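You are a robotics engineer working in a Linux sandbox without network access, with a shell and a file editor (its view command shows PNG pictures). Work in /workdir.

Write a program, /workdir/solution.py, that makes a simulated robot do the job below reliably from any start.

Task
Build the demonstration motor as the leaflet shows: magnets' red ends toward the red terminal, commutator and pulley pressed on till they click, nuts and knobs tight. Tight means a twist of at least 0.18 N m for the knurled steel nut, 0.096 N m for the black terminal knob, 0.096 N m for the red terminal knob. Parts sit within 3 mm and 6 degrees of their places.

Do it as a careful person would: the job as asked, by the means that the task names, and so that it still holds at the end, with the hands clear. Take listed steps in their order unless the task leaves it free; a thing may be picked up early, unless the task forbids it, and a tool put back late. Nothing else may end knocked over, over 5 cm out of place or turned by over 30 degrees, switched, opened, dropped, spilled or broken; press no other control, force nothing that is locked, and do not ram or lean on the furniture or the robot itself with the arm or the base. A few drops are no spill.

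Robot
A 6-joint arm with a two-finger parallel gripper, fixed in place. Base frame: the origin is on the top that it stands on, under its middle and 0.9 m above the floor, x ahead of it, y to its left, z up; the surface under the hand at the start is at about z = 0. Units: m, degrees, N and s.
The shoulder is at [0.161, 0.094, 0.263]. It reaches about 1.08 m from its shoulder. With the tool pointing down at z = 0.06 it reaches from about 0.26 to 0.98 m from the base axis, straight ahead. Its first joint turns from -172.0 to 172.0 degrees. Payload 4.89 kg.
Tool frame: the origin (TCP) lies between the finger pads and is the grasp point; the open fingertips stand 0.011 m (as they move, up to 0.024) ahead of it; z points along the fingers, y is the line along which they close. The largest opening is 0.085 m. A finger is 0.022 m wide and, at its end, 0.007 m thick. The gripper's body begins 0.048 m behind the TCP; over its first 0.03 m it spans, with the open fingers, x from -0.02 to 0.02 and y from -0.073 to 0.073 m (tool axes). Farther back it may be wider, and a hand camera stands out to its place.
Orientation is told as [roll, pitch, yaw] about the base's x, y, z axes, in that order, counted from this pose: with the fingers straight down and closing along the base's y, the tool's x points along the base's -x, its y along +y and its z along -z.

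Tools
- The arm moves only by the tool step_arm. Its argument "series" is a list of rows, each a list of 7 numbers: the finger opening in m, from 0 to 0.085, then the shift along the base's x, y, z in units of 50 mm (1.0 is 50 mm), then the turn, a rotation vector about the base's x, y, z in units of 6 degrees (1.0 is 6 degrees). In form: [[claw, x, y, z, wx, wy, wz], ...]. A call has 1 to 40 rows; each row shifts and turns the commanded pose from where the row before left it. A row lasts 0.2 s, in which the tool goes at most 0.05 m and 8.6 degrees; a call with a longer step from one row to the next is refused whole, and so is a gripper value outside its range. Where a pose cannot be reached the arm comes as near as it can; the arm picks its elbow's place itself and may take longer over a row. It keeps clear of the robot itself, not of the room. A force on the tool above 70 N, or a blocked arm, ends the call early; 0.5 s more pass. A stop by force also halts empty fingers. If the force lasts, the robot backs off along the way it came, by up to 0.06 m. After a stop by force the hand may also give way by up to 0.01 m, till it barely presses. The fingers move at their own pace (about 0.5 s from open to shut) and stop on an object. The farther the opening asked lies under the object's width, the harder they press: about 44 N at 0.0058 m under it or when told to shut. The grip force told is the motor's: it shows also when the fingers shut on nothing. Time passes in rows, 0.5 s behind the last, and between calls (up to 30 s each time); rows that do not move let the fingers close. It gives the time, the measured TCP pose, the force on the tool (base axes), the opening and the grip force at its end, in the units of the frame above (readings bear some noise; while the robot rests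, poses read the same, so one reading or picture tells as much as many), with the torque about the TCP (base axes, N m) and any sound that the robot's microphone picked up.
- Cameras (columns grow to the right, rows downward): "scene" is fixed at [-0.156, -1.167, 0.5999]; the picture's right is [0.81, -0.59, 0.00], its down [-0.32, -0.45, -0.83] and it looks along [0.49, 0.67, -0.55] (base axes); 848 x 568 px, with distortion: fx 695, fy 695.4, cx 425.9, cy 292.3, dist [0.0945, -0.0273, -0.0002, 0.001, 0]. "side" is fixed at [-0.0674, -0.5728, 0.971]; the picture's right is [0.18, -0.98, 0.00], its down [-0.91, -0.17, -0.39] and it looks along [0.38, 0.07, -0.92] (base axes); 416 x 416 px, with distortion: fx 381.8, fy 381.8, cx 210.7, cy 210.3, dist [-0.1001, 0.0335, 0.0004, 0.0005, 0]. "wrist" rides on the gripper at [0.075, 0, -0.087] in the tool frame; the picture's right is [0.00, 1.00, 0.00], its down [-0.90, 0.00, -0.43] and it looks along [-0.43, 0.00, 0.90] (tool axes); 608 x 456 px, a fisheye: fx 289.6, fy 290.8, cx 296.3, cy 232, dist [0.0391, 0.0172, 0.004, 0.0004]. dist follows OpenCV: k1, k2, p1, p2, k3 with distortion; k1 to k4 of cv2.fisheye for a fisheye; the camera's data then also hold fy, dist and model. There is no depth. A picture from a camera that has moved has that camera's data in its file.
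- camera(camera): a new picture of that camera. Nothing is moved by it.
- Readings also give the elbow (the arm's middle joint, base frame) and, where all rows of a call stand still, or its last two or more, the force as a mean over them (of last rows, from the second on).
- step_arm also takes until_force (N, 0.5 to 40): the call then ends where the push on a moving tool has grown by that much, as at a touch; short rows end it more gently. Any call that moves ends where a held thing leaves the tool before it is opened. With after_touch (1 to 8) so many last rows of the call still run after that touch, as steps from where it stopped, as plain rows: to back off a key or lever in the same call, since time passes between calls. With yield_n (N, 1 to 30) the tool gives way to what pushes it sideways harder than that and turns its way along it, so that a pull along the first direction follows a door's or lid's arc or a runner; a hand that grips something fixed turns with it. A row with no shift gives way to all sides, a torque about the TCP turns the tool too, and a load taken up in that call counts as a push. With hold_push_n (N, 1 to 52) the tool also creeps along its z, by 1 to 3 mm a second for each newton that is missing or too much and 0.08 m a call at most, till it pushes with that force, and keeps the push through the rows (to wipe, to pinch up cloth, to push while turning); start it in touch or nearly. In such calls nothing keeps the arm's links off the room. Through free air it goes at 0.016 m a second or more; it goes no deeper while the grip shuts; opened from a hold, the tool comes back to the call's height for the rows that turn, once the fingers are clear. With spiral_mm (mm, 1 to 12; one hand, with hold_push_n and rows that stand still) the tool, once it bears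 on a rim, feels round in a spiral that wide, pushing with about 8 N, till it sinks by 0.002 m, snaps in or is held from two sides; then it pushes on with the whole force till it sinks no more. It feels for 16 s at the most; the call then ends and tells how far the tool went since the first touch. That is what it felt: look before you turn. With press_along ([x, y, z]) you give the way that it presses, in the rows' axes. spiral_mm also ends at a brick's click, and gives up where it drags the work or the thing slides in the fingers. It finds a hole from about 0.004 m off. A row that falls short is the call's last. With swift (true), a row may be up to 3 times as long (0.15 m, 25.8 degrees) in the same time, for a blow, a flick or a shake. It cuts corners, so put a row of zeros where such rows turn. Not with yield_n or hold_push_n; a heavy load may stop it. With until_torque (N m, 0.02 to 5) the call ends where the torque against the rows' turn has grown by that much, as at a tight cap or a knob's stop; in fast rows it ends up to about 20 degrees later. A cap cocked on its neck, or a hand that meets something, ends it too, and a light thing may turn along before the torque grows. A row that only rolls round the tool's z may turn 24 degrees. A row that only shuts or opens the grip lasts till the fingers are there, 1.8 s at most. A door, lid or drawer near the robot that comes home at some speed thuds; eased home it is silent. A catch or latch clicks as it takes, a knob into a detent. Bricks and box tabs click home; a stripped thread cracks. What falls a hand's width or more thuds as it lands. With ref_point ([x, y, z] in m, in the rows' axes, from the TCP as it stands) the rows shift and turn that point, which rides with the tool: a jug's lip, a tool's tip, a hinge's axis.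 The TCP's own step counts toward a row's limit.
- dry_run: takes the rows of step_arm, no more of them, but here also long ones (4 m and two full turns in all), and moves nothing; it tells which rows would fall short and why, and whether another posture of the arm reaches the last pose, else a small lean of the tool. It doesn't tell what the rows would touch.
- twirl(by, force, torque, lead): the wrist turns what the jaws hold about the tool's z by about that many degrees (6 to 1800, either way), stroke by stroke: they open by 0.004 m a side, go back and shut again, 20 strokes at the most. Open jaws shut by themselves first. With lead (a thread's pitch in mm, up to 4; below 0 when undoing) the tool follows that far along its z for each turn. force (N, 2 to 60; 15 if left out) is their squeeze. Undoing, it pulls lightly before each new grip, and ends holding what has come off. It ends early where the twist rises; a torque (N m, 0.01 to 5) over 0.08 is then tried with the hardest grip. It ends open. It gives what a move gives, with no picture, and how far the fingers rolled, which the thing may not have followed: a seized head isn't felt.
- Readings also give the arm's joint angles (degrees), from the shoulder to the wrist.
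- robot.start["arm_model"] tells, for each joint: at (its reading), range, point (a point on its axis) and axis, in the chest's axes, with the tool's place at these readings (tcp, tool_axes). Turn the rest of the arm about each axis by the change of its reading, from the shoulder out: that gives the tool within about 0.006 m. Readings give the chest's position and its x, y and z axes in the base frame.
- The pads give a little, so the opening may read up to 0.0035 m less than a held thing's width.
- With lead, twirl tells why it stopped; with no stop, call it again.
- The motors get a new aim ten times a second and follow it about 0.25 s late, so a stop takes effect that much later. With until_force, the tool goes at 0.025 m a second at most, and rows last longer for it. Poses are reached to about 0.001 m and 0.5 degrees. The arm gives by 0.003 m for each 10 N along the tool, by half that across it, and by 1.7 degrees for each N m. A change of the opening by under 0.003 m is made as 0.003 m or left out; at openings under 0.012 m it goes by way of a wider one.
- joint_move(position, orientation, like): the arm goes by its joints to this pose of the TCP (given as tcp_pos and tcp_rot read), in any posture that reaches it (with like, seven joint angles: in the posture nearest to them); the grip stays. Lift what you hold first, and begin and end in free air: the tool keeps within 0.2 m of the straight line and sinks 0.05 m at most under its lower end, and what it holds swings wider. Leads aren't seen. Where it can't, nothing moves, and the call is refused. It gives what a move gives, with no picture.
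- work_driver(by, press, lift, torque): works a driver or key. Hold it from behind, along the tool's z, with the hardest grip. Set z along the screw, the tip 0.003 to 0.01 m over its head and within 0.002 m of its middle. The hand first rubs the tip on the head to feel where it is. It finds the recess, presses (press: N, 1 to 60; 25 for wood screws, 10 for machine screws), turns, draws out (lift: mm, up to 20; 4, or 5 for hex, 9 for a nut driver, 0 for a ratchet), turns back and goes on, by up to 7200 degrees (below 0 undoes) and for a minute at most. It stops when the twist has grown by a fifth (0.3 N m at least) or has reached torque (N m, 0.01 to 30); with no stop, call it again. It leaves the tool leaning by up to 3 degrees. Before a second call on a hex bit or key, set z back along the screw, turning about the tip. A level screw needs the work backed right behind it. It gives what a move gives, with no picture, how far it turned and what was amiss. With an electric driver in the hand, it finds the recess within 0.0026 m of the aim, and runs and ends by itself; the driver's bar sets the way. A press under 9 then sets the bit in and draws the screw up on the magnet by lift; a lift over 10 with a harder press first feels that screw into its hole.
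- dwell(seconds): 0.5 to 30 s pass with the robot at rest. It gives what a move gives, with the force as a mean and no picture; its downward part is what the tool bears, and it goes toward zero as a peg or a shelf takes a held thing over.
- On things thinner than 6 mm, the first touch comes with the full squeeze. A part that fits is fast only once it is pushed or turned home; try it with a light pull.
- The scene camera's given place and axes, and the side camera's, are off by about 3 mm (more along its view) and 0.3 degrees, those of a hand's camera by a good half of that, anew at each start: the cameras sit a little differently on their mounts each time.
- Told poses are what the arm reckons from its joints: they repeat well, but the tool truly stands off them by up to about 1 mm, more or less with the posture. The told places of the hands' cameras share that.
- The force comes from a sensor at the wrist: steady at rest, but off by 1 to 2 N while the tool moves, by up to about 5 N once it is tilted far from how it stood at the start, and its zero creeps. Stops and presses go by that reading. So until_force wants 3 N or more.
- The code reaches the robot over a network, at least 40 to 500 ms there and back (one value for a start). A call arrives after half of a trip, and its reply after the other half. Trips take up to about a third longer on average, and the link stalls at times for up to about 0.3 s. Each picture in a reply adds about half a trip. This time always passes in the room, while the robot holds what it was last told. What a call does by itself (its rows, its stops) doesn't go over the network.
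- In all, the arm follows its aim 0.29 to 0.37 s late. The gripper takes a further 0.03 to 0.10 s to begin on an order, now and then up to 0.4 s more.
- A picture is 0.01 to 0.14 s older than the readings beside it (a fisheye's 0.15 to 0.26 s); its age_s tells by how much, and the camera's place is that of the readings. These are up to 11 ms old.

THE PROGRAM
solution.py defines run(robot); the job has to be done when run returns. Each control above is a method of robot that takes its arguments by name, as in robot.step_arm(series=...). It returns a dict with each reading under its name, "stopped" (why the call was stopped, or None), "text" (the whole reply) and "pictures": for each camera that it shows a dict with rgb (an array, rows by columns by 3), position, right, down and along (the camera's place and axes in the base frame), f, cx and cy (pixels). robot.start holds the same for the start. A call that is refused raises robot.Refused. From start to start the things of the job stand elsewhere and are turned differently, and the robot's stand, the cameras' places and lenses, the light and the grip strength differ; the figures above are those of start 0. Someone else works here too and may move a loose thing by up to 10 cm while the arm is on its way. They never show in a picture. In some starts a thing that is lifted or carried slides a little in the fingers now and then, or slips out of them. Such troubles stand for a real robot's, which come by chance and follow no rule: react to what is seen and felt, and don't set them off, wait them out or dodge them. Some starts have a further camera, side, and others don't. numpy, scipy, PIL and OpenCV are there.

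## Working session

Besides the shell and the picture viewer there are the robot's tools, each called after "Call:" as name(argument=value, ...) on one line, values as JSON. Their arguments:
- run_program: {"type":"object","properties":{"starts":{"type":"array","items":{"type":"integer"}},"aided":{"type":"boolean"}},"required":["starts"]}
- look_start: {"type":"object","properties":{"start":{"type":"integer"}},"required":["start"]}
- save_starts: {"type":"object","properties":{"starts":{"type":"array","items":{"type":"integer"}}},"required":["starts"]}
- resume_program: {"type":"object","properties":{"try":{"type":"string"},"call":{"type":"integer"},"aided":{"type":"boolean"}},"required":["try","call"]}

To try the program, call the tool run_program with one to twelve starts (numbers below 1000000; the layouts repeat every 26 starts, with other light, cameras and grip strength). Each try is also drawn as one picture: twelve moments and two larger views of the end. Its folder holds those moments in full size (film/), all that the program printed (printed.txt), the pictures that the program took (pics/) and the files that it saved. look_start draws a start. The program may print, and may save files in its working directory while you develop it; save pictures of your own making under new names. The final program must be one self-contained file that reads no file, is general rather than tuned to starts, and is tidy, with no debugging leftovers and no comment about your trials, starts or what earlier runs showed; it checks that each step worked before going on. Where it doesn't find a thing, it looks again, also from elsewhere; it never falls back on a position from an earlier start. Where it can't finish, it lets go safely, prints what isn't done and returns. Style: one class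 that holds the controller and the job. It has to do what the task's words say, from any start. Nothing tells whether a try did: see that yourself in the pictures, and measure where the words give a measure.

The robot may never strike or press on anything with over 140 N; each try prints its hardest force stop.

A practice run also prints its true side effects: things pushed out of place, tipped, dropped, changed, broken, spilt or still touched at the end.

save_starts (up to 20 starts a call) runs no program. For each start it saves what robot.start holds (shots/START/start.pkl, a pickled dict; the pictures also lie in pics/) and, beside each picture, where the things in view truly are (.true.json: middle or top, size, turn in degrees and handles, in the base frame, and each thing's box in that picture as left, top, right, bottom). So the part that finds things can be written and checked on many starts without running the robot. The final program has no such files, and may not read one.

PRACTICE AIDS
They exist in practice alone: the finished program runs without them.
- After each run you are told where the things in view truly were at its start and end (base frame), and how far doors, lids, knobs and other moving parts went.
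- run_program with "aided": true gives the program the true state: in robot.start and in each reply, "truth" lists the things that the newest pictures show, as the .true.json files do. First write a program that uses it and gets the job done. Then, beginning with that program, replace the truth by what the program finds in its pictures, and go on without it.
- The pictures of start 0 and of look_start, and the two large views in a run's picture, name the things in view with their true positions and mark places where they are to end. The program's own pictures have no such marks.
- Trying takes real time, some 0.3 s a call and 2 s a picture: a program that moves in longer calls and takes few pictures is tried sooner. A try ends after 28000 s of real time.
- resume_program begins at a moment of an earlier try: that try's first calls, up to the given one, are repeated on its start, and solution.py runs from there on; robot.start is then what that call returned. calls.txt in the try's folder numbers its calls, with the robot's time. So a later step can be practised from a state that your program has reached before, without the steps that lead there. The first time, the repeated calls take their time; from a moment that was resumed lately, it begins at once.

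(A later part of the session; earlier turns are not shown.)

```bash
cd /workdir/dev; cat hdr.py p1_geom.py p2_models.py
```

```text
from collections import namedtuple
from contextlib import suppress
from functools import cached_property, lru_cache
from itertools import product, takewhile

import cv2
import numpy as np
from scipy.spatial import ConvexHull
from scipy.spatial.transform import Rotation

MM = 0.001
UP = np.array([0.0, 0.0, 1.0])


# ---------------------------------------------------------------- poses

def frame(place=(0, 0, 0), turn=(0, 0, 0)):
    """4 x 4 pose from a place and a rotation vector in degrees."""
    pose = np.eye(4)
    pose[:3, :3] = cv2.Rodrigues(np.radians(np.asarray(turn, float)))[0]
    pose[:3, 3] = place
    return pose


def flat(x=0.0, y=0.0, z=0.0, yaw=0.0):
    return frame((x, y, z), (0, 0, yaw))


def inverse(pose):
    return np.linalg.inv(pose)


def apply(pose, points):
    return np.asarray(points, float) @ pose[:3, :3].T + pose[:3, 3]


def shifted(pose, by):
    moved = pose.copy()
    moved[..., :3, 3] += by
    return moved


def turned(pose, turn, about):
    """The pose turned by a rotation vector (degrees) about a point."""
    return frame(about, turn) @ frame(-np.asarray(about, float)) @ pose


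def tipped(axis):
    """The least turn that brings z onto this axis."""
    return frame(turn=unit(np.cross(UP, axis) + [1e-9, 0, 0]) * np.degrees(np.arccos(np.clip(axis[2], -1, 1))))


def turn_between(a, b):
    return Rotation.from_matrix(b[:3, :3] @ a[:3, :3].T).as_rotvec(degrees=True)


def yaw_of(pose):
    return np.degrees(np.arctan2(pose[1, 0], pose[0, 0]))


def tilt_of(pose):
    return np.degrees(np.arccos(np.clip(pose[2, 2], -1, 1)))


def wrapped(angle):
    return (angle + 180) % 360 - 180


def dot(a, b):
    return np.einsum("...i,...i", a, b)


def norm(v):
    return np.sqrt(dot(v, v))


def unit(v):
    return v / (norm(v)[..., None] + 1e-15)


def sphere(count):
    """Directions spread evenly over the sphere."""
    k = np.arange(count) + 0.5
    z = 1 - 2 * k / count
    a = k * np.pi * (3 - np.sqrt(5))
    return np.c_[np.sqrt(1 - z * z) * np.cos(a), np.sqrt(1 - z * z) * np.sin(a), z]


# ---------------------------------------------------------------- shapes (drawn in mm)

Prism = namedtuple("Prism", "outline low high paint cap pose")


def prism(outline, low, high, paint, cap=None, at=(0, 0, 0), turn=(0, 0, 0)):
    return Prism(np.asarray(outline, float) * MM, low * MM, high * MM, paint, paint if cap is None else cap,
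                 frame(np.asarray(at) * MM, turn))


def rod(diameter, low, high, paint, sides=24, **where):
    a = np.arange(sides) * 2 * np.pi / sides
    return prism(np.c_[np.cos(a), np.sin(a)] * diameter / 2, low, high, paint, **where)


def block(length, width, low, high, paint, **where):
    corners = np.array([[1, 1], [-1, 1], [-1, -1], [1, -1]]) * [length / 2, width / 2]
    return prism(corners, low, high, paint, **where)


def spot(diameter, height, paint, facing=1, **where):
    """A round mark on a face that looks up (or down)."""
    low, high = sorted((height - 0.5 * facing, height + 0.1 * facing))
    return rod(diameter, low, high, paint, sides=16, **where)


def fence(length, width, wall, low, high, paint, at=(0, 0, 0), yaw=0.0):
    """Four walls round a pocket of this inner size."""
    place = flat(*at, yaw)
    walls = []
    for side in (1, -1):
        walls.append(block(wall, width + 2 * wall, low, high, paint, turn=(0, 0, yaw),
                           at=apply(place, (side * (length + wall) / 2, 0, 0))))
        walls.append(block(length + wall, wall, low, high - 0.05, paint, turn=(0, 0, yaw),
                           at=apply(place, (0, side * (width + wall) / 2, 0))))
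    return walls


class Solid:
    """Convex pieces, each given by its bounding planes."""

    def __init__(self, hulls):
        self.hulls = hulls
        self.planes = np.vstack(hulls)
        self.first_plane = np.cumsum([0] + [len(hull) for hull in hulls[:-1]])

    def piece_distances(self, points):
        return np.maximum.reduceat(points @ self.planes[:, :3].T + self.planes[:, 3], self.first_plane, axis=1)

    def distance(self, points):
        """Lower bound of each point's distance from the body; negative inside."""
        return self.piece_distances(points).min(1)

    def hides(self, points, eye, owner=None):
        """Which of the points the body hides from the eye; a point's own piece doesn't count."""
        if not len(points):
            return np.zeros(0, bool)
        height = points @ self.planes[:, :3].T + self.planes[:, 3] + 0.3 * MM
        climb = (eye - points) @ self.planes[:, :3].T
        crossing = -height / np.where(np.abs(climb) < 1e-9, 1e-9, climb)
        falling = climb <= -1e-9
        enter = np.maximum.reduceat(np.where(falling, crossing, 0.0), self.first_plane, axis=1)
        leave = np.minimum.reduceat(np.where(falling, 1.0, crossing), self.first_plane, axis=1)
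        through = np.maximum(enter, 0) < np.minimum(leave, 1)
        if owner is not None:
            through[np.arange(len(points)), owner] = False
        return through.any(1)


class Shape(Solid):
    """A rigid body made of prisms, with samples of its edges and of its painted faces."""

    def __init__(self, prisms, step=1.5):
        super().__init__([self.bounding_planes(p) for p in prisms])
        self.prisms = prisms
        self.corners = [apply(p.pose, [(*xy, z) for xy in p.outline for z in (p.low, p.high)]) for p in prisms]
        self.centres = np.array([corners.mean(0) for corners in self.corners])
        self.radii = np.array([norm(corners - corners.mean(0)).max() for corners in self.corners])
        self.edges = self.outer([self.edge_samples(p, step * MM) for p in prisms])
        self.faces = self.outer([self.face_samples(p, step * MM) for p in prisms])
        self.few_edges, self.few_faces = self.some(self.edges, 150), self.some(self.faces, 200)
        self.points = np.vstack(self.corners)
        self.probes = np.vstack([self.points, self.few_faces["point"]])
        self.low, self.high = self.points.min(0), self.points.max(0)
        self.middle = (self.low + self.high) / 2
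        self.radius = norm(self.points - self.middle).max()

    @staticmethod
    def bounding_planes(p):
        hull = ConvexHull(p.outline).equations
        normals = np.vstack([np.c_[hull[:, :2], np.zeros(len(hull))], UP, -UP]) @ p.pose[:3, :3].T
        return np.c_[normals, np.r_[hull[:, 2], -p.high, p.low] - normals @ p.pose[:3, 3]]

    @staticmethod
    def spread(length, step):
        count = max(1, int(round(length / step)))
        return (np.arange(count) + 0.5) / count

    @classmethod
    def edge_samples(cls, p, step):
        corners = np.c_[p.outline, np.zeros(len(p.outline))]
        sides = np.roll(corners, -1, 0) - corners
        outward = unit(np.cross(sides, UP))
        rows = []
        for i, (corner, side) in enumerate(zip(corners, sides)):
            for start, run, left, right in ((corner + p.high * UP, side, outward[i], UP),
                                            (corner + p.low * UP, side, outward[i], -UP),
                                            (corner + p.low * UP, (p.high - p.low) * UP, outward[i - 1], outward[i])):
                t = cls.spread(norm(run), step)
                rows += [np.r_[start + k * run, run / len(t), left, right] for k in t]
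        rows = np.array(rows)
        turn = p.pose[:3, :3].T
        return dict(point=apply(p.pose, rows[:, :3]), run=rows[:, 3:6] @ turn,
                    left=rows[:, 6:9] @ turn, right=rows[:, 9:] @ turn)

    @classmethod
    def face_samples(cls, p, step):
        corners = np.c_[p.outline, np.zeros(len(p.outline))]
        points, areas, paints = [], [], []
        heights = p.low + (p.high - p.low) * cls.spread(p.high - p.low, step)
        for corner, side in zip(corners, np.roll(corners, -1, 0) - corners):
            t = cls.spread(norm(side), step)
            points += [corner + k * side + z * UP for k in t for z in heights]
            count = len(t) * len(heights)
            areas += [np.cross(side, UP) * (p.high - p.low) / count] * count
            paints += [p.paint] * count
        low, size = p.outline.min(0), np.ptp(p.outline, axis=0)
        contour = (p.outline / MM).astype(np.float32)
        grid = [low + size * (a, b) for a in cls.spread(size[0], step) for b in cls.spread(size[1], step)]
        grid = [g for g in grid if cv2.pointPolygonTest(contour, tuple(g / MM), False) > 0]
        for z, facing in ((p.high, 1), (p.low, -1)):
            points += [np.r_[g, z] for g in grid]
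            areas += [facing * UP * cv2.contourArea(contour) * MM * MM / len(grid)] * len(grid)
            paints += [p.cap] * len(grid)
        return dict(point=apply(p.pose, points), area=np.array(areas) @ p.pose[:3, :3].T, paint=np.array(paints))

    def outer(self, samples):
        """Joins the prisms' samples and drops those that lie inside another prism."""
        owner = np.concatenate([np.full(len(s["point"]), i) for i, s in enumerate(samples)])
        joined = {key: np.concatenate([s[key] for s in samples]) for key in samples[0]}
        depth = self.piece_distances(joined["point"])
        depth[np.arange(len(owner)), owner] = 1
        keep = depth.min(1) > -0.02 * MM
        return {key: value[keep] for key, value in dict(joined, owner=owner).items()}

    @staticmethod
    def some(samples, count):
        picked = np.random.default_rng(0).permutation(len(samples["point"]))[:count]
        return {key: value[picked] for key, value in samples.items()}

    def drawn_edges(self, eye):
        """Indices of the edge samples that show as an outline or a crease from the eye."""
        e = self.edges
        sight = eye - e["point"]
        left, right = dot(sight, e["left"]) > 0, dot(sight, e["right"]) > 0
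        sharp = dot(e["left"], e["right"]) < 0.85
        drawn = np.flatnonzero((left != right) | (sharp & left & right))
        return drawn[~self.hides(e["point"][drawn], eye, e["owner"][drawn])]

    def shown_faces(self, eye):
        """Indices of the face samples that show from the eye."""
        f = self.faces
        facing = np.flatnonzero(dot(eye - f["point"], f["area"]) > 0)
        return facing[~self.hides(f["point"][facing], eye, f["owner"][facing])]


# ---------------------------------------------------------------- the kit and the bench (mm)

TABLE, WOOD, PAPER, GREEN, BRASS, YELLOW, COPPER, RED, BLUE, IRON, STEEL, WHITE, CREAM, DARK, ANY = range(15)

PLATE = 20.0
BRUSH_ANGLE = 50.0
BRUSH_PLACES = [side * 58 * np.array([np.cos(np.radians(BRUSH_ANGLE)), np.sin(np.radians(BRUSH_ANGLE))])
                for side in (1, -1)]


def base_prisms():
    """The base: x runs toward the red terminal, y away from the terminals."""
    prisms = [block(229, 135, 5, PLATE, GREEN), rod(26.2, PLATE - 1, PLATE + 6.2, GREEN), spot(20.8, PLATE + 6.2, GREEN)]
    for side, brush_place in zip((1, -1), BRUSH_PLACES):
        prisms += fence(17.6, 39.4, 2.2, PLATE - 1, PLATE + 6.2, GREEN, at=(side * 29, 0, 0))
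        prisms += fence(56.6, 25.5, 2.2, PLATE - 1, PLATE + 22.2, GREEN, at=(side * 74, 0, 0))
        prisms += fence(19.4, 19.4, 2.2, PLATE - 1, PLATE + 10.2, GREEN, at=(*brush_place, 0), yaw=BRUSH_ANGLE)
        prisms += [block(57.7, 26.7, PLATE - 1, PLATE + 18, GREEN, at=(side * 74, 0, 0)),
                   rod(5.6, PLATE - 1, PLATE + 101.5, STEEL, sides=12, at=(0, side * 52, 0)),
                   rod(13.4, PLATE - 1, PLATE + 7.8, BRASS, at=(side * 96, -48, 0)),
                   rod(4, PLATE, PLATE + 19.7, BRASS, sides=12, at=(side * 96, -48, 0)),
                   block(14, 14, PLATE - 1, PLATE + 0.1, RED if side > 0 else DARK, at=(side * 76, -54, 0))]
    return prisms


def shoe_prisms():
    hollow = [(-8 + 4 * (1 - (y / 13) ** 2), y) for y in np.linspace(13, -13, 7)]
    return [prism([(8, -18), (8, 18), (-8, 18)] + hollow + [(-8, -18)], 0, 46, IRON)]


ALONG_X, ALONG_Y, ALONG_Z = np.eye(3)
HALF_TURNS = {"x": (180, 0, 0), "y": (0, 180, 0), "z": (0, 0, 180)}


class Kind:
    """A sort of thing. Its frame has the origin in the middle of its underside and z up as it is meant to stand.

    paints: those that give it away in a picture.
    same: the half turns that leave it looking the same; "round" for any turn about z.
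    pinches: (width, point between the fingers, line along which they close; None for any line round z).
    """

    def __init__(self, name, prisms, paints, same=(), pinches=(), count=1, step=1.5):
        self.name, self.paints, self.count = name, paints, count
        self.shape = Shape(prisms, step)
        self.pinches = [(width * MM, np.array(point) * MM, line) for width, point, line in pinches]
        self.round = "round" in same
        half_turns = {axis: turned(np.eye(4), turn, self.shape.middle) for axis, turn in HALF_TURNS.items()}
        self.flips = [np.eye(4)] + [half_turns[axis] for axis in same if axis in half_turns]
        self.lookalikes = [np.eye(4)]
        for flip in half_turns.values():
            if all(self.angle_between(flip, other) > 90 for other in self.lookalikes):
                self.lookalikes.append(flip)
        faces = self.shape.faces
        painted = np.isin(faces["paint"], paints)
        self.heart = np.average(faces["point"][painted], 0, norm(faces["area"][painted]))
        self.girth = np.median(faces["point"][painted].std(0))

    @cached_property
    def weight(self):
        """Its centre of mass."""
        volumes = [cv2.contourArea((p.outline / MM).astype(np.float32)) * (p.high - p.low) for p in self.shape.prisms]
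        return np.average(self.shape.centres, 0, volumes)

    def grounded(self, pose):
        return shifted(pose, -UP * apply(pose, self.shape.points)[:, 2].min())

    def leanings(self, rest, angle):
        """The poses, tipped by this angle from a rest, from which it sinks back into that rest."""
        paths = [[self.grounded(frame(turn=axis * angle * share) @ rest) for share in (1.25, 1, 0.6, 0.3, 0)]
                 for axis in (ALONG_X, -ALONG_X, ALONG_Y, -ALONG_Y)]
        return [path[1] for path in paths if (np.diff([apply(pose, self.weight)[2] for pose in path]) < 0).all()]

    @cached_property
    def rests(self):
        """The poses in which it can lie on a level top, each with its middle over the origin; upright first."""
        weight, faces = self.weight, ConvexHull(self.shape.points).equations
        feet = weight - (faces[:, :3] @ weight + faces[:, 3])[:, None] * faces[:, :3]
        stable = faces[(feet @ faces[:, :3].T + faces[:, 3]).max(1) < 0.005 * MM]
        ups = [UP]
        for up in -stable[np.argsort(stable[:, 2]), :3]:
            up = np.array([norm(up[:2]), 0, up[2]]) if self.round else up
            alike = [flip[:3, :3] @ up for flip in self.flips]
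            if all(abs(a[2] - b[2]) > 0.1 if self.round else a @ b < 0.97 for a in alike for b in ups):
                ups.append(up)
        return [self.grounded(inverse(tipped(up)) @ frame(-self.shape.middle)) for up in ups]

    def tilt(self, pose):
        return min(tilt_of(pose @ flip) for flip in self.flips)

    def angle_between(self, a, b):
        """The least turn, in degrees, that makes the thing at one pose look as at the other."""
        turns = [a[:3, :3].T @ b[:3, :3] @ flip[:3, :3] for flip in self.flips]
        return np.degrees(np.arccos(np.clip(max(t[2, 2] if self.round else (t.trace() - 1) / 2 for t in turns), -1, 1)))


def knob_kind(name, paint):
    return Kind(name, [rod(20, 0, 17, paint), spot(6, 0, DARK, facing=-1)], [paint], ["round"],
                [(20, (0, 0, 11), None), (17, (0, 0, 8.5), ALONG_Z)])


BASE = Kind("base", base_prisms(), [GREEN], step=3)
LEAFLET = Kind("leaflet", [block(424, 3, 0, 297, PAPER, at=(0, 1.5, 0), turn=(-29, 0, 0))], [PAPER], count=2, step=8)
PLAIN_TRAY = Kind("tray", [block(131, 279, 0, 9, WOOD), rod(16, 8, 25, WOOD, at=(36, 106, 0)),
                           spot(8, 25, DARK, at=(36, 106, 0))], [WOOD], step=4)
PEGS = np.array([(x, 115.5, 0) for x in (-33, 33)])
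FITTED_TRAY = Kind("tray with holders",
                   [block(131, 279, 0, 9, WOOD), rod(20, 8, 17, WOOD, at=(-37.6, -55, 0)), spot(13, 17, DARK, at=(-37.6, -55, 0))]
                   + [wall for y in (7.5, 62.5) for wall in fence(19, 19, 2, 8, 19, WOOD, at=(-37.8, y, 0))]
                   + [block(32, 8, 8, 18, WOOD, at=(38, y, 0)) for y in (-28, 28)]
                   + [rod(5, 8, 29, WOOD, sides=12, at=peg) for peg in PEGS], [WOOD], step=4)
RACK = Kind("rack", [block(96, 248, 0, 18, WOOD)]
            + [block(36 if x * y > 1000 else 18, 36, 17, 42, ANY, at=(x, y, 0)) for x in (-25, 25) for y in (-93, -31, 31, 93)],
            [WOOD], step=4)
PEDESTAL = Kind("pedestal", [block(290, 365, 0, 104, DARK, at=(25, -38, 0))], [DARK], step=30)

CUP = Kind("bearing cup", [rod(17.7, 0, 20, BRASS), spot(8, 20, BRASS)], [BRASS], ["round"],
           [(17.7, (0, 0, 14), None), (20, (0, 0, 10), ALONG_Z)])
SHOE = Kind("pole shoe", shoe_prisms(), [IRON], ["x"],
            [(36, (0, 0, z), ALONG_Y) for z in (34, 23, 12)] + [(16, (0, 0, z), ALONG_X) for z in (34, 12)]
            + [(46, (0, 0, 23), ALONG_Z)], count=2)
MAGNET = Kind("bar magnet", [block(27.5, 21.8, 0, 16, paint, at=(x, 0, 0)) for x, paint in ((13.75, RED), (-13.75, BLUE))],
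              [RED, BLUE], ["x"],
              [(22, (x, 0, 11), ALONG_Y) for x in (0, -12, 12)] + [(55, (0, 0, 8), ALONG_X), (16, (0, 0, 8), ALONG_Z)], count=2)
ROTOR = Kind("rotor", [rod(6, 0, 118, STEEL, sides=12), rod(40.4, 24.5, 40, COPPER), rod(32.2, 20.5, 44.5, COPPER),
                       rod(12, 40, 47.5, WHITE)], [COPPER], ["round"],
             [(6, (0, 0, z), None) for z in (104, 80, 60)] + [(40.4, (0, 0, 32), None)])
COMMUTATOR = Kind("commutator", [rod(22, 0, 16, COPPER), spot(18.6, 16, WHITE), spot(8.6, 16.1, DARK), spot(8, 0, DARK, facing=-1)],
                  [COPPER, WHITE], ["round"], [(21.6, (0, 0, 10), None), (16, (0, 0, 8), ALONG_Z)])
BRUSH = Kind("brush holder", [block(15, 15.6, 0, 67, DARK), block(38.8, 5.8, 56.5, 62, BRASS, at=(-19.4, 0, 0)),
                              block(7.6, 4.6, 57, 62, IRON, at=(-41.7, 0, 0)), rod(7, 66, 69, BRASS, sides=12)], [DARK], [],
             [(15.8, (0, 0, z), ALONG_Y) for z in (56, 36)] + [(15.8, (0, 0, 30), ALONG_X)], count=2)
PILLAR = Kind("pillar", [rod(16.1, 0, 78, CREAM), spot(7.5, 78, DARK), spot(7.5, 0, DARK, facing=-1)], [CREAM], ["round", "x"],
              [(15.7, (0, 0, z), None) for z in (66, 39, 12)], count=2)
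BRIDGE = Kind("bridge", [block(24, 128, 0, 8, ANY, cap=STEEL)]
              + [spot(size, z, DARK, facing=1 if z else -1, at=(0, y, 0))
                 for size, y in ((12.5, 0), (7, 52), (7, -52)) for z in (8, 0)], [STEEL], ["x", "y", "z"],
              [(24, (0, y, 5), ALONG_X) for y in (0, -20, 20)] + [(8, (0, 20, 4), ALONG_Z)])
BUSH = Kind("flanged bush", [rod(19.8, 7, 18, BRASS), rod(12, 0, 7.5, BRASS), spot(7.6, 18, BRASS), spot(6.5, 0, BRASS, facing=-1)],
            [BRASS], ["round"], [(19.7, (0, 0, 14), None), (18, (0, 0, 9), ALONG_Z)])
NUT = Kind("knurled nut", [rod(26, 4, 13.5, ANY, cap=STEEL), rod(14, 0, 4.5, ANY, cap=STEEL), spot(7.2, 13.5, DARK),
                           spot(7.2, 0, DARK, facing=-1)],
           [STEEL, IRON], ["round"], [(25.3, (0, 0, 9), None), (13.5, (0, 0, 6.7), ALONG_Z)], count=2)
PULLEY = Kind("pulley", [rod(35.2, 16.6, 20, YELLOW), rod(35.2, 10.2, 13.6, YELLOW), rod(33, 11, 19, DARK), rod(17.5, 0, 11, DARK)],
              [YELLOW], ["round"], [(35.5, (0, 0, 15), None), (20, (0, 0, 10), ALONG_Z)])
RED_KNOB = knob_kind("red knob", RED)
BLACK_KNOB = knob_kind("black knob", DARK)
PARTS = [BRIDGE, MAGNET, ROTOR, BRUSH, PILLAR, SHOE, PULLEY, NUT, COMMUTATOR, RED_KNOB, BLACK_KNOB, BUSH, CUP]


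class Thing:
    """A thing of some kind, or a bare shape, at a pose in the robot's frame."""

    def __init__(self, what, pose):
        self.kind, self.shape = (what, what.shape) if isinstance(what, Kind) else (None, what)
        self.pose, self.doubtful, self.score = pose, False, 1.0

    @property
    def middle(self):
        return apply(self.pose, self.shape.middle)

    def depth_of(self, points):
        """How far inside the thing each point lies; negative outside."""
        return -self.shape.distance(apply(inverse(self.pose), points))


# ---------------------------------------------------------------- the hand

HAND_DOWN = np.diag([-1.0, 1.0, -1.0, 1.0])
CAMERA = frame((0.0751, 0, -0.0868), (0, -25.48, 0)) @ flat(yaw=90)
FULLY_OPEN = 0.085


def tip_reach(opening):
    """How far the fingertips stand ahead of the TCP at this opening."""
    return np.sqrt(0.0571 ** 2 - (opening / 2 - 0.0049) ** 2) - 0.0325


@lru_cache(maxsize=None)
def hand_shape(opening_mm, whole=True):
    """The fingers in the tool frame; if whole, with the camera and the last link of the arm."""
    inner, tip = opening_mm / 2, tip_reach(opening_mm * MM) / MM
    wide, back = 60 + 0.12 * opening_mm, -66 - 0.15 * opening_mm
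    finger = [([(inner, tip), (inner, tip - 38), (inner + 7, tip - 38), (inner + 7, tip)], 11),
              ([(inner + 6, tip - 4), (inner + 6, tip - 44), (inner + 13.5, tip - 44), (inner + 13.5, tip - 4)], 9),
              ([(inner + 2, tip - 36), (inner + 2, tip - 50), (inner + 32, tip - 50), (inner + 32, tip - 42),
                (inner + 13.5, tip - 35)], 14),
              ([(inner + 2, tip - 40), (5, -80), (20, -86), (inner + 14, tip - 40)], 20),
              ([(inner + 20, tip - 45), (25, -90), (wide, back - 18), (wide + 2, back), (inner + 33, tip - 45)], 14)]
    prisms = [prism((np.array(outline) * [side, 1])[::side], -half, half, DARK, turn=[120 / 3 ** 0.5] * 3)
              for outline, half in finger for side in (1, -1)]
    prisms.append(block(40, 50, -80, -50, DARK))
    if whole:
        prisms += [rod(77, -160, -80, DARK), rod(88, -295, -159, DARK), block(21, 34, -118, -82, DARK, at=(-45.5, 0, 0)),
                   block(36, 32, -114, -78, DARK, at=(79, 0, 0)), block(30, 20, -128, -98, DARK, at=(50, 0, 0))]
    return Shape(prisms, step=5)
```

```bash
cd /workdir/dev; cat p3_vision.py
```

```text
# ---------------------------------------------------------------- pictures

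TABLE_COLOUR = np.array([170.0, 152.0, 126.0])
SHADE_LOW, SHADE_STEP, SHADE_BINS = np.array([2.3, -0.9, -1.9]), np.array([0.15, 0.025, 0.025]), (26, 112, 120)

# For each paint, blobs of (share, three mean tones, their three spreads) once the picture is balanced.
PAINTS = {
    TABLE: [(0.90, 5.01, 0.11, -0.18, 0.16, 0.020, 0.025), (0.10, 4.67, 0.12, -0.20, 0.19, 0.022, 0.026)],
    WOOD: [(0.51, 4.87, 0.28, -0.42, 0.19, 0.023, 0.041), (0.49, 4.56, 0.31, -0.48, 0.23, 0.027, 0.038)],
    PAPER: [(1.00, 4.98, 0.08, -0.10, 0.21, 0.018, 0.023)],
    GREEN: [(0.89, 4.14, -0.34, -0.18, 0.30, 0.056, 0.032), (0.11, 4.41, -0.16, -0.16, 0.27, 0.109, 0.046)],
    BRASS: [(0.73, 4.24, 0.34, -1.12, 0.20, 0.029, 0.146), (0.16, 3.77, 0.53, -1.32, 0.18, 0.088, 0.189),
            (0.11, 5.24, 0.14, -0.79, 0.17, 0.073, 0.245)],
    YELLOW: [(0.82, 4.60, 0.35, -1.42, 0.15, 0.021, 0.129), (0.18, 4.95, 0.28, -0.89, 0.12, 0.026, 0.077)],
    COPPER: [(0.54, 4.10, 0.76, -0.70, 0.25, 0.045, 0.067), (0.25, 4.15, 0.59, -0.51, 0.47, 0.101, 0.103),
             (0.21, 4.12, 0.35, -0.22, 0.28, 0.115, 0.093)],
    RED: [(0.45, 4.32, 1.13, -0.12, 0.18, 0.099, 0.044), (0.37, 4.88, 0.57, -0.06, 0.28, 0.254, 0.028),
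          (0.17, 3.65, 1.04, -0.25, 0.19, 0.179, 0.095)],
    BLUE: [(0.81, 4.40, -0.26, 0.50, 0.34, 0.099, 0.081), (0.19, 5.10, -0.02, 0.14, 0.24, 0.035, 0.066)],
    IRON: [(0.62, 3.80, 0.10, -0.15, 0.33, 0.036, 0.046), (0.30, 4.44, 0.04, -0.00, 0.30, 0.028, 0.035),
           (0.08, 3.85, 0.27, -0.36, 0.17, 0.041, 0.078)],
    STEEL: [(0.50, 4.99, 0.08, -0.07, 0.16, 0.018, 0.020), (0.42, 5.32, 0.04, -0.03, 0.18, 0.022, 0.026),
            (0.08, 4.46, 0.21, -0.29, 0.18, 0.092, 0.122)],
    WHITE: [(0.66, 5.32, 0.10, -0.17, 0.14, 0.023, 0.026), (0.34, 5.04, 0.13, -0.19, 0.19, 0.026, 0.024)],
    CREAM: [(0.82, 4.84, 0.14, -0.25, 0.19, 0.024, 0.032), (0.18, 4.53, 0.18, -0.30, 0.19, 0.027, 0.037)],
    DARK: [(0.77, 3.49, 0.19, -0.20, 0.29, 0.066, 0.099), (0.23, 3.88, 0.06, -0.04, 0.33, 0.031, 0.039)],
}


def tones(rgb):
    """Brightness, and red and blue against green, all as logarithms."""
    logs = np.log(rgb + 10.0)
    return np.stack([logs.mean(-1), logs[..., 0] - logs[..., 1], logs[..., 2] - logs[..., 1]], -1)


@lru_cache(maxsize=None)
def paint_table():
    """For each paint and shade: from -1, surely another paint, to 1, surely this one."""
    shades = SHADE_LOW + SHADE_STEP * (np.indices(SHADE_BINS).reshape(3, -1).T + 0.5)
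    density = np.full((ANY, len(shades)), 1e-3)
    for paint, blobs in PAINTS.items():
        for share, *blob in blobs:
            middle, spread = np.array(blob[:3]), np.array(blob[3:])
            offness = (((shades - middle) / spread) ** 2).sum(1)
            density[paint] += share / 15.75 / spread.prod() * (1 + offness / 10) ** -6.5
    common = np.full(ANY, 0.02)
    common[[TABLE, WOOD, GREEN]] = 0.45, 0.2, 0.1
    odds = density / (common @ density + 0.01 - common[:, None] * density)
    return np.vstack([np.clip(np.log(odds) / 2.5, -1, 1), np.zeros(len(shades))]).astype(np.float32)


class View:
    """A picture with its camera. With the fingers' opening it is one of the hand's camera, and tells the tool's pose."""

    def __init__(self, picture, opening=None):
        self.told = frame(picture["position"])
        self.told[:3, :3] = Rotation.from_matrix(np.array([picture[k] for k in ("right", "down", "along")]).T).as_matrix()
        self.tool, self.opening = self.told @ inverse(CAMERA), opening
        self.smooth = cv2.GaussianBlur(picture["rgb"].astype(np.float32), (0, 0), 0.6)
        self.focal = np.array([picture["f"], picture.get("fy", picture["f"])])
        self.centre = np.array([picture["cx"], picture["cy"]])
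        self.lens = np.r_[picture.get("dist", []), np.zeros(5)]
        self.fisheye = picture.get("model") == "fisheye"
        self.size = np.array(self.smooth.shape[1::-1])
        self.shade = None
        self.mount(np.zeros(6))
        self.lit = np.zeros(self.size[::-1], np.uint8)
        self.lit[3:-3, 3:-3] = 1
        if self.fisheye:
            self.lit *= norm(np.indices(self.size).T - self.centre) < 1.06 * self.focal[0]
        self.clear = self.lit.copy()
        if opening is not None:
            for piece in hand_shape(round(opening / MM), False).corners:
                outline = cv2.convexHull(self.project(apply(self.tool, piece)).astype(np.int32))
                cv2.fillConvexPoly(self.clear, outline, 0)
                cv2.polylines(self.clear, [outline], True, 0, 11)

    def mount(self, offset):
        """Sets how the camera sits off its told place: a shift and a turn (radians) in its own axes."""
        pose = self.told @ frame(offset[:3], np.degrees(offset[3:]))
        self.eye, self.axes = pose[:3, 3], pose[:3, :3]

    def project(self, points):
        seen = (points - self.eye) @ self.axes
        x, y, z, k = seen[..., 0], seen[..., 1], seen[..., 2], self.lens
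        if self.fisheye:
            radius = np.sqrt(x * x + y * y) + 1e-12
            angle = np.arctan2(radius, z)
            square = angle * angle
            scale = angle / radius * (1 + square * (k[0] + square * (k[1] + square * (k[2] + square * k[3]))))
            x, y = x * scale, y * scale
        else:
            x, y = (np.clip(v / np.maximum(z, 1e-6), -1.2, 1.2) for v in (x, y))
            square = x * x + y * y
            scale = 1 + square * (k[0] + square * (k[1] + square * k[4])) + 2 * (k[2] * y + k[3] * x)
            x, y = x * scale + k[3] * square, y * scale + k[2] * square
        return np.stack([x * self.focal[0] + self.centre[0], y * self.focal[1] + self.centre[1]], -1)

    def pixel(self, spots):
        """Index of the pixels at these spots; spots outside fall on the border, which is never clear."""
        column, row = (np.clip(spots[..., k] + 0.5, 0, self.size[k] - 1).astype(int) for k in (0, 1))
        return row, column

    def sees(self, points):
        return self.clear[self.pixel(self.project(points))] > 0

    def balance(self, table):
        """Sorts the pixels into shades, given the colour that the table has for this camera."""
        rgb = self.smooth * (TABLE_COLOUR / table).astype(np.float32)
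        first = tones(rgb[::4, ::4]) - tones(TABLE_COLOUR)
        bare = (norm(first[..., 1:]) < 0.05) & (self.clear[::4, ::4] > 0)
        if bare.mean() > 0.03:
            usual = np.percentile(first[bare, 0], 70)
            weight = bare * np.exp(3 * np.minimum(first[..., 0] - usual, 0))
            total, weight = (cv2.GaussianBlur(layer, (0, 0), 9) for layer in (weight * (first[..., 0] - usual), weight))
            light = cv2.resize(usual + total / (weight + 0.01), self.size, interpolation=cv2.INTER_LINEAR)
            rgb = rgb * np.exp(-light[..., None])
        bins = ((tones(rgb) - SHADE_LOW) / SHADE_STEP).astype(int)
        self.shade = np.ravel_multi_index(np.moveaxis(bins, -1, 0), SHADE_BINS, mode="clip").astype(np.int32)
        self.balanced = rgb

    def blockers(self, things, middle, radius):
        """The pieces of these things that may stand between the eye and a ball."""
        sight, hulls = middle - self.eye, []
        for thing in things:
            centres = apply(thing.pose, thing.shape.centres) - self.eye
            along = np.clip(centres @ sight / (sight @ sight), 0, 1)
            near = np.flatnonzero(norm(centres - along[:, None] * sight) < thing.shape.radii + radius)
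            hulls += [thing.shape.hulls[k] @ inverse(thing.pose) for k in near]
        return Solid(hulls) if hulls else None

    @cached_property
    def slopes(self):
        """Each pixel's structure tensor, on a scale where 1 is a plain edge."""
        dx, dy = (cv2.Sobel(self.smooth, -1, *order, scale=1 / 8) for order in ((1, 0), (0, 1)))
        plain = 7 + 0.1 * self.smooth.mean(-1, keepdims=True)
        return np.stack([dot(a, b) for a, b in ((dx, dx), (dx, dy), (dy, dy))], -1) / plain ** 2

    def edges_at(self, spots, normals):
        """How plain an edge with this normal lies at each spot (0 to 1)."""
        xx, xy, yy = np.moveaxis(self.slopes[self.pixel(spots)], -1, 0)
        x, y = np.moveaxis(normals, -1, 0)
        across = np.clip(xx * x * x + 2 * xy * x * y + yy * y * y, 0, xx + yy)
        return np.clip(np.sqrt(across) - np.sqrt(xx + yy - across), 0, 1)

    def edges_near(self, spots, normals, reach):
        """For each spot: how far along its normal the likeliest edge lies, and how plain it is (0 to 1)."""
        steps = np.arange(-reach - 1, reach + 1.01, 0.5)
        line = (spots[:, None] + steps[:, None] * normals[:, None]).astype(np.float32)
        profile = cv2.remap(self.smooth, line[..., 0], line[..., 1], cv2.INTER_CUBIC, borderMode=cv2.BORDER_REPLICATE)
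        slope = norm(profile[:, 2:] - profile[:, :-2])
        before, here, after, steps = slope[:, :-2], slope[:, 1:-1], slope[:, 2:], steps[2:-2]
        merit = ((here >= before) & (here > after)) * np.sqrt(here) * np.exp(-(steps / reach) ** 2)
        best = np.arange(len(spots)), merit.argmax(1)
        bend = np.minimum((before - 2 * here + after)[best], -1e-6)
        offset = steps[best[1]] + np.clip(0.25 * (before - after)[best] / bend, -0.25, 0.25)
        contrast = (here[best] - 2.5) / (5 + 0.1 * profile.mean((1, 2)))
        return offset, np.clip(contrast, 0, 1) * (merit[best] > 0)


class Sighting:
    """One thing in one picture, with whatever may hide it."""

    def __init__(self, thing, view, others=(), held=False):
        self.shape, self.view = thing.shape, view
        self.usable = view.lit if held else view.clear
        fingers = [Thing(hand_shape(round(view.opening / MM), False), view.tool)] if held else []
        self.blockers = view.blockers([*others, *fingers], thing.middle, thing.shape.radius + 5 * MM)

    def open_to_view(self, points):
        spots = self.view.project(points)
        seen = self.usable[self.view.pixel(spots)] > 0
        if self.blockers:
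            seen[seen] = ~self.blockers.hides(points[seen], self.view.eye)
        return seen, spots[seen]

    def share(self, pose):
        """How much of the thing nothing else hides."""
        return self.open_to_view(apply(pose, self.shape.few_faces["point"][:60]))[0].mean()

    def edges(self, pose, reach):
        """The visible edge samples: place, normal in the picture, length in pixels, offset found, plainness."""
        drawn = self.shape.drawn_edges(apply(inverse(pose), self.view.eye))
        points = apply(pose, self.shape.edges["point"][drawn])
        seen, spots = self.open_to_view(points)
        if not seen.any():
            return None
        points = points[seen]
        run = self.view.project(points + self.shape.edges["run"][drawn[seen]] @ pose[:3, :3].T) - spots
        normals = unit(run)[:, ::-1] * [1, -1]
        return points, normals, np.minimum(norm(run), 4), *self.view.edges_near(spots, normals, reach)

    def scan(self, pose, poses):
        """A quick measure, for many poses near one, of how plain the edges are where each would put them."""
        found = self.edges(pose, 2.0)
        if found is None:
            return np.zeros(len(poses))
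        points, normals, length = (values[::1 + len(values) // 200] for values in found[:3])
        moved = apply(inverse(pose), points) @ poses[:, :3, :3].transpose(0, 2, 1) + poses[:, None, :3, 3]
        return self.view.edges_at(self.view.project(moved), normals) @ length / length.sum()

    def snugness(self, pose):
        """The share of the visible edges that lie right on edges of the picture."""
        found = self.edges(pose, 2.0)
        if found is None:
            return 0.0
        _, _, length, offset, plain = found
        return length @ (plain * np.exp(-(offset / 0.6) ** 2)) / length.sum()

    def match(self, pose):
        """Sums over the visible edges (length, length borne out) and faces (area, area of the right paint)."""
        found = self.edges(pose, 2.0)
        if found is None:
            return np.zeros(4)
        _, _, length, offset, plain = found
        faces, eye = self.shape.faces, apply(inverse(pose), self.view.eye)
        shown = self.shape.shown_faces(eye)
        shown = shown[faces["paint"][shown] != ANY]
        seen, spots = self.open_to_view(apply(pose, faces["point"][shown]))
        shown = shown[seen]
        sight = eye - faces["point"][shown]
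        area = dot(sight, faces["area"][shown]) / norm(sight) ** 3 * self.view.focal.prod()
        paint = paint_table()[faces["paint"][shown], self.view.shade[self.view.pixel(spots)]]
        return np.array([length.sum(), length @ (plain * np.exp(-(offset / 1.2) ** 2)), area.sum(), area @ paint])


class Outline:
    """A shape's edges just as one picture shows them, to follow the thing closely in later pictures."""

    def __init__(self, sighting, pose):
        shape, eye = sighting.shape, apply(inverse(pose), sighting.view.eye)
        self.middle, self.radius = shape.middle, shape.radius
        drawn = shape.drawn_edges(eye)
        drawn = drawn[sighting.open_to_view(apply(pose, shape.edges["point"][drawn]))[0]]
        points, normals, _, offset, plain = sighting.edges(pose, 2.0)
        aside = unit(np.cross(shape.edges["point"][drawn] - eye, shape.edges["run"][drawn]))
        pixels = dot(sighting.view.project(points + MM * aside @ pose[:3, :3].T) - sighting.view.project(points), normals)
        keep = (plain > 0.3) & (np.abs(pixels) > 0.2)
        self.edges = dict(point=shape.edges["point"][drawn][keep] + MM * aside[keep] * (offset / pixels)[keep, None],
                          run=shape.edges["run"][drawn][keep])

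    def drawn_edges(self, eye):
        return np.arange(len(self.edges["point"]))


def likeness(sightings, pose):
    """How well the pictures bear out the edges (0 to 1) and the paint (-1 to 1) of a thing at this pose."""
    length, borne_out, area, painted = sum((s.match(pose) for s in sightings), np.zeros(4))
    return borne_out / (length + 10), painted / (area + 10)


def fit_edges(sightings, pose, spread, reaches, axes=np.eye(3), mount=None, hinge=None):
    """Moves the pose till the shape's edges lie on those in the pictures.

    spread: how far it may be off along (mm) and about (degrees) the given axes. reaches: how many pixels far each
    round looks. With mount, the camera's own offset is found too and written into it. The shape turns about its
    middle, or about its point hinge.
    """
    if not sightings:
        return pose
    hinge = sightings[0].shape.middle if hinge is None else hinge
    pivot, start = apply(pose, hinge), pose
    scale = np.r_[np.multiply(spread[:3], MM), np.radians(spread[3:]), np.repeat([2 * MM, 0.005], 3) * (mount is not None)]
    state = np.zeros(12)
    if mount is not None:
        state[6:] = mount / scale[6:]
    for reach in reaches:
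        rows, offsets, weights = [], [], []
        for sighting in sightings:
            found, view = sighting.edges(pose, reach), sighting.view
            if found is None:
                continue
            points, normals, length, offset, plain = found
            spots = view.project(points + np.vstack([np.zeros(3), 1e-5 * np.eye(3)])[:, None])
            slope = dot(spots[1:] - spots[0], normals).T / 1e-5
            rows.append(np.c_[slope @ axes, np.cross(points - apply(pose, hinge), slope) @ axes,
                              -slope @ view.axes, -np.cross(points - view.eye, slope) @ view.axes] * scale)
            offsets.append(offset)
            weights.append(length * plain / 3)
        if not rows:
            break
        rows, offsets, weights = np.vstack(rows), np.concatenate(offsets), np.concatenate(weights)
        step = np.zeros(12)
        for tolerance in (0.8 * reach, 0.5 * reach, 0.3 * reach, 0.3 * reach):
            trust = weights / (1 + ((offsets - rows @ step) / tolerance) ** 2)
            step = np.linalg.solve(rows.T @ (rows * trust[:, None]) + np.eye(12), rows.T @ (trust * offsets) - state)
        state += step
        change = state * scale
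        pose = shifted(turned(start, np.degrees(axes @ change[3:6]), pivot), axes @ change[:3])
        if mount is not None:
            mount[:] = change[6:]
            for sighting in sightings:
                sighting.view.mount(mount)
    return pose
```

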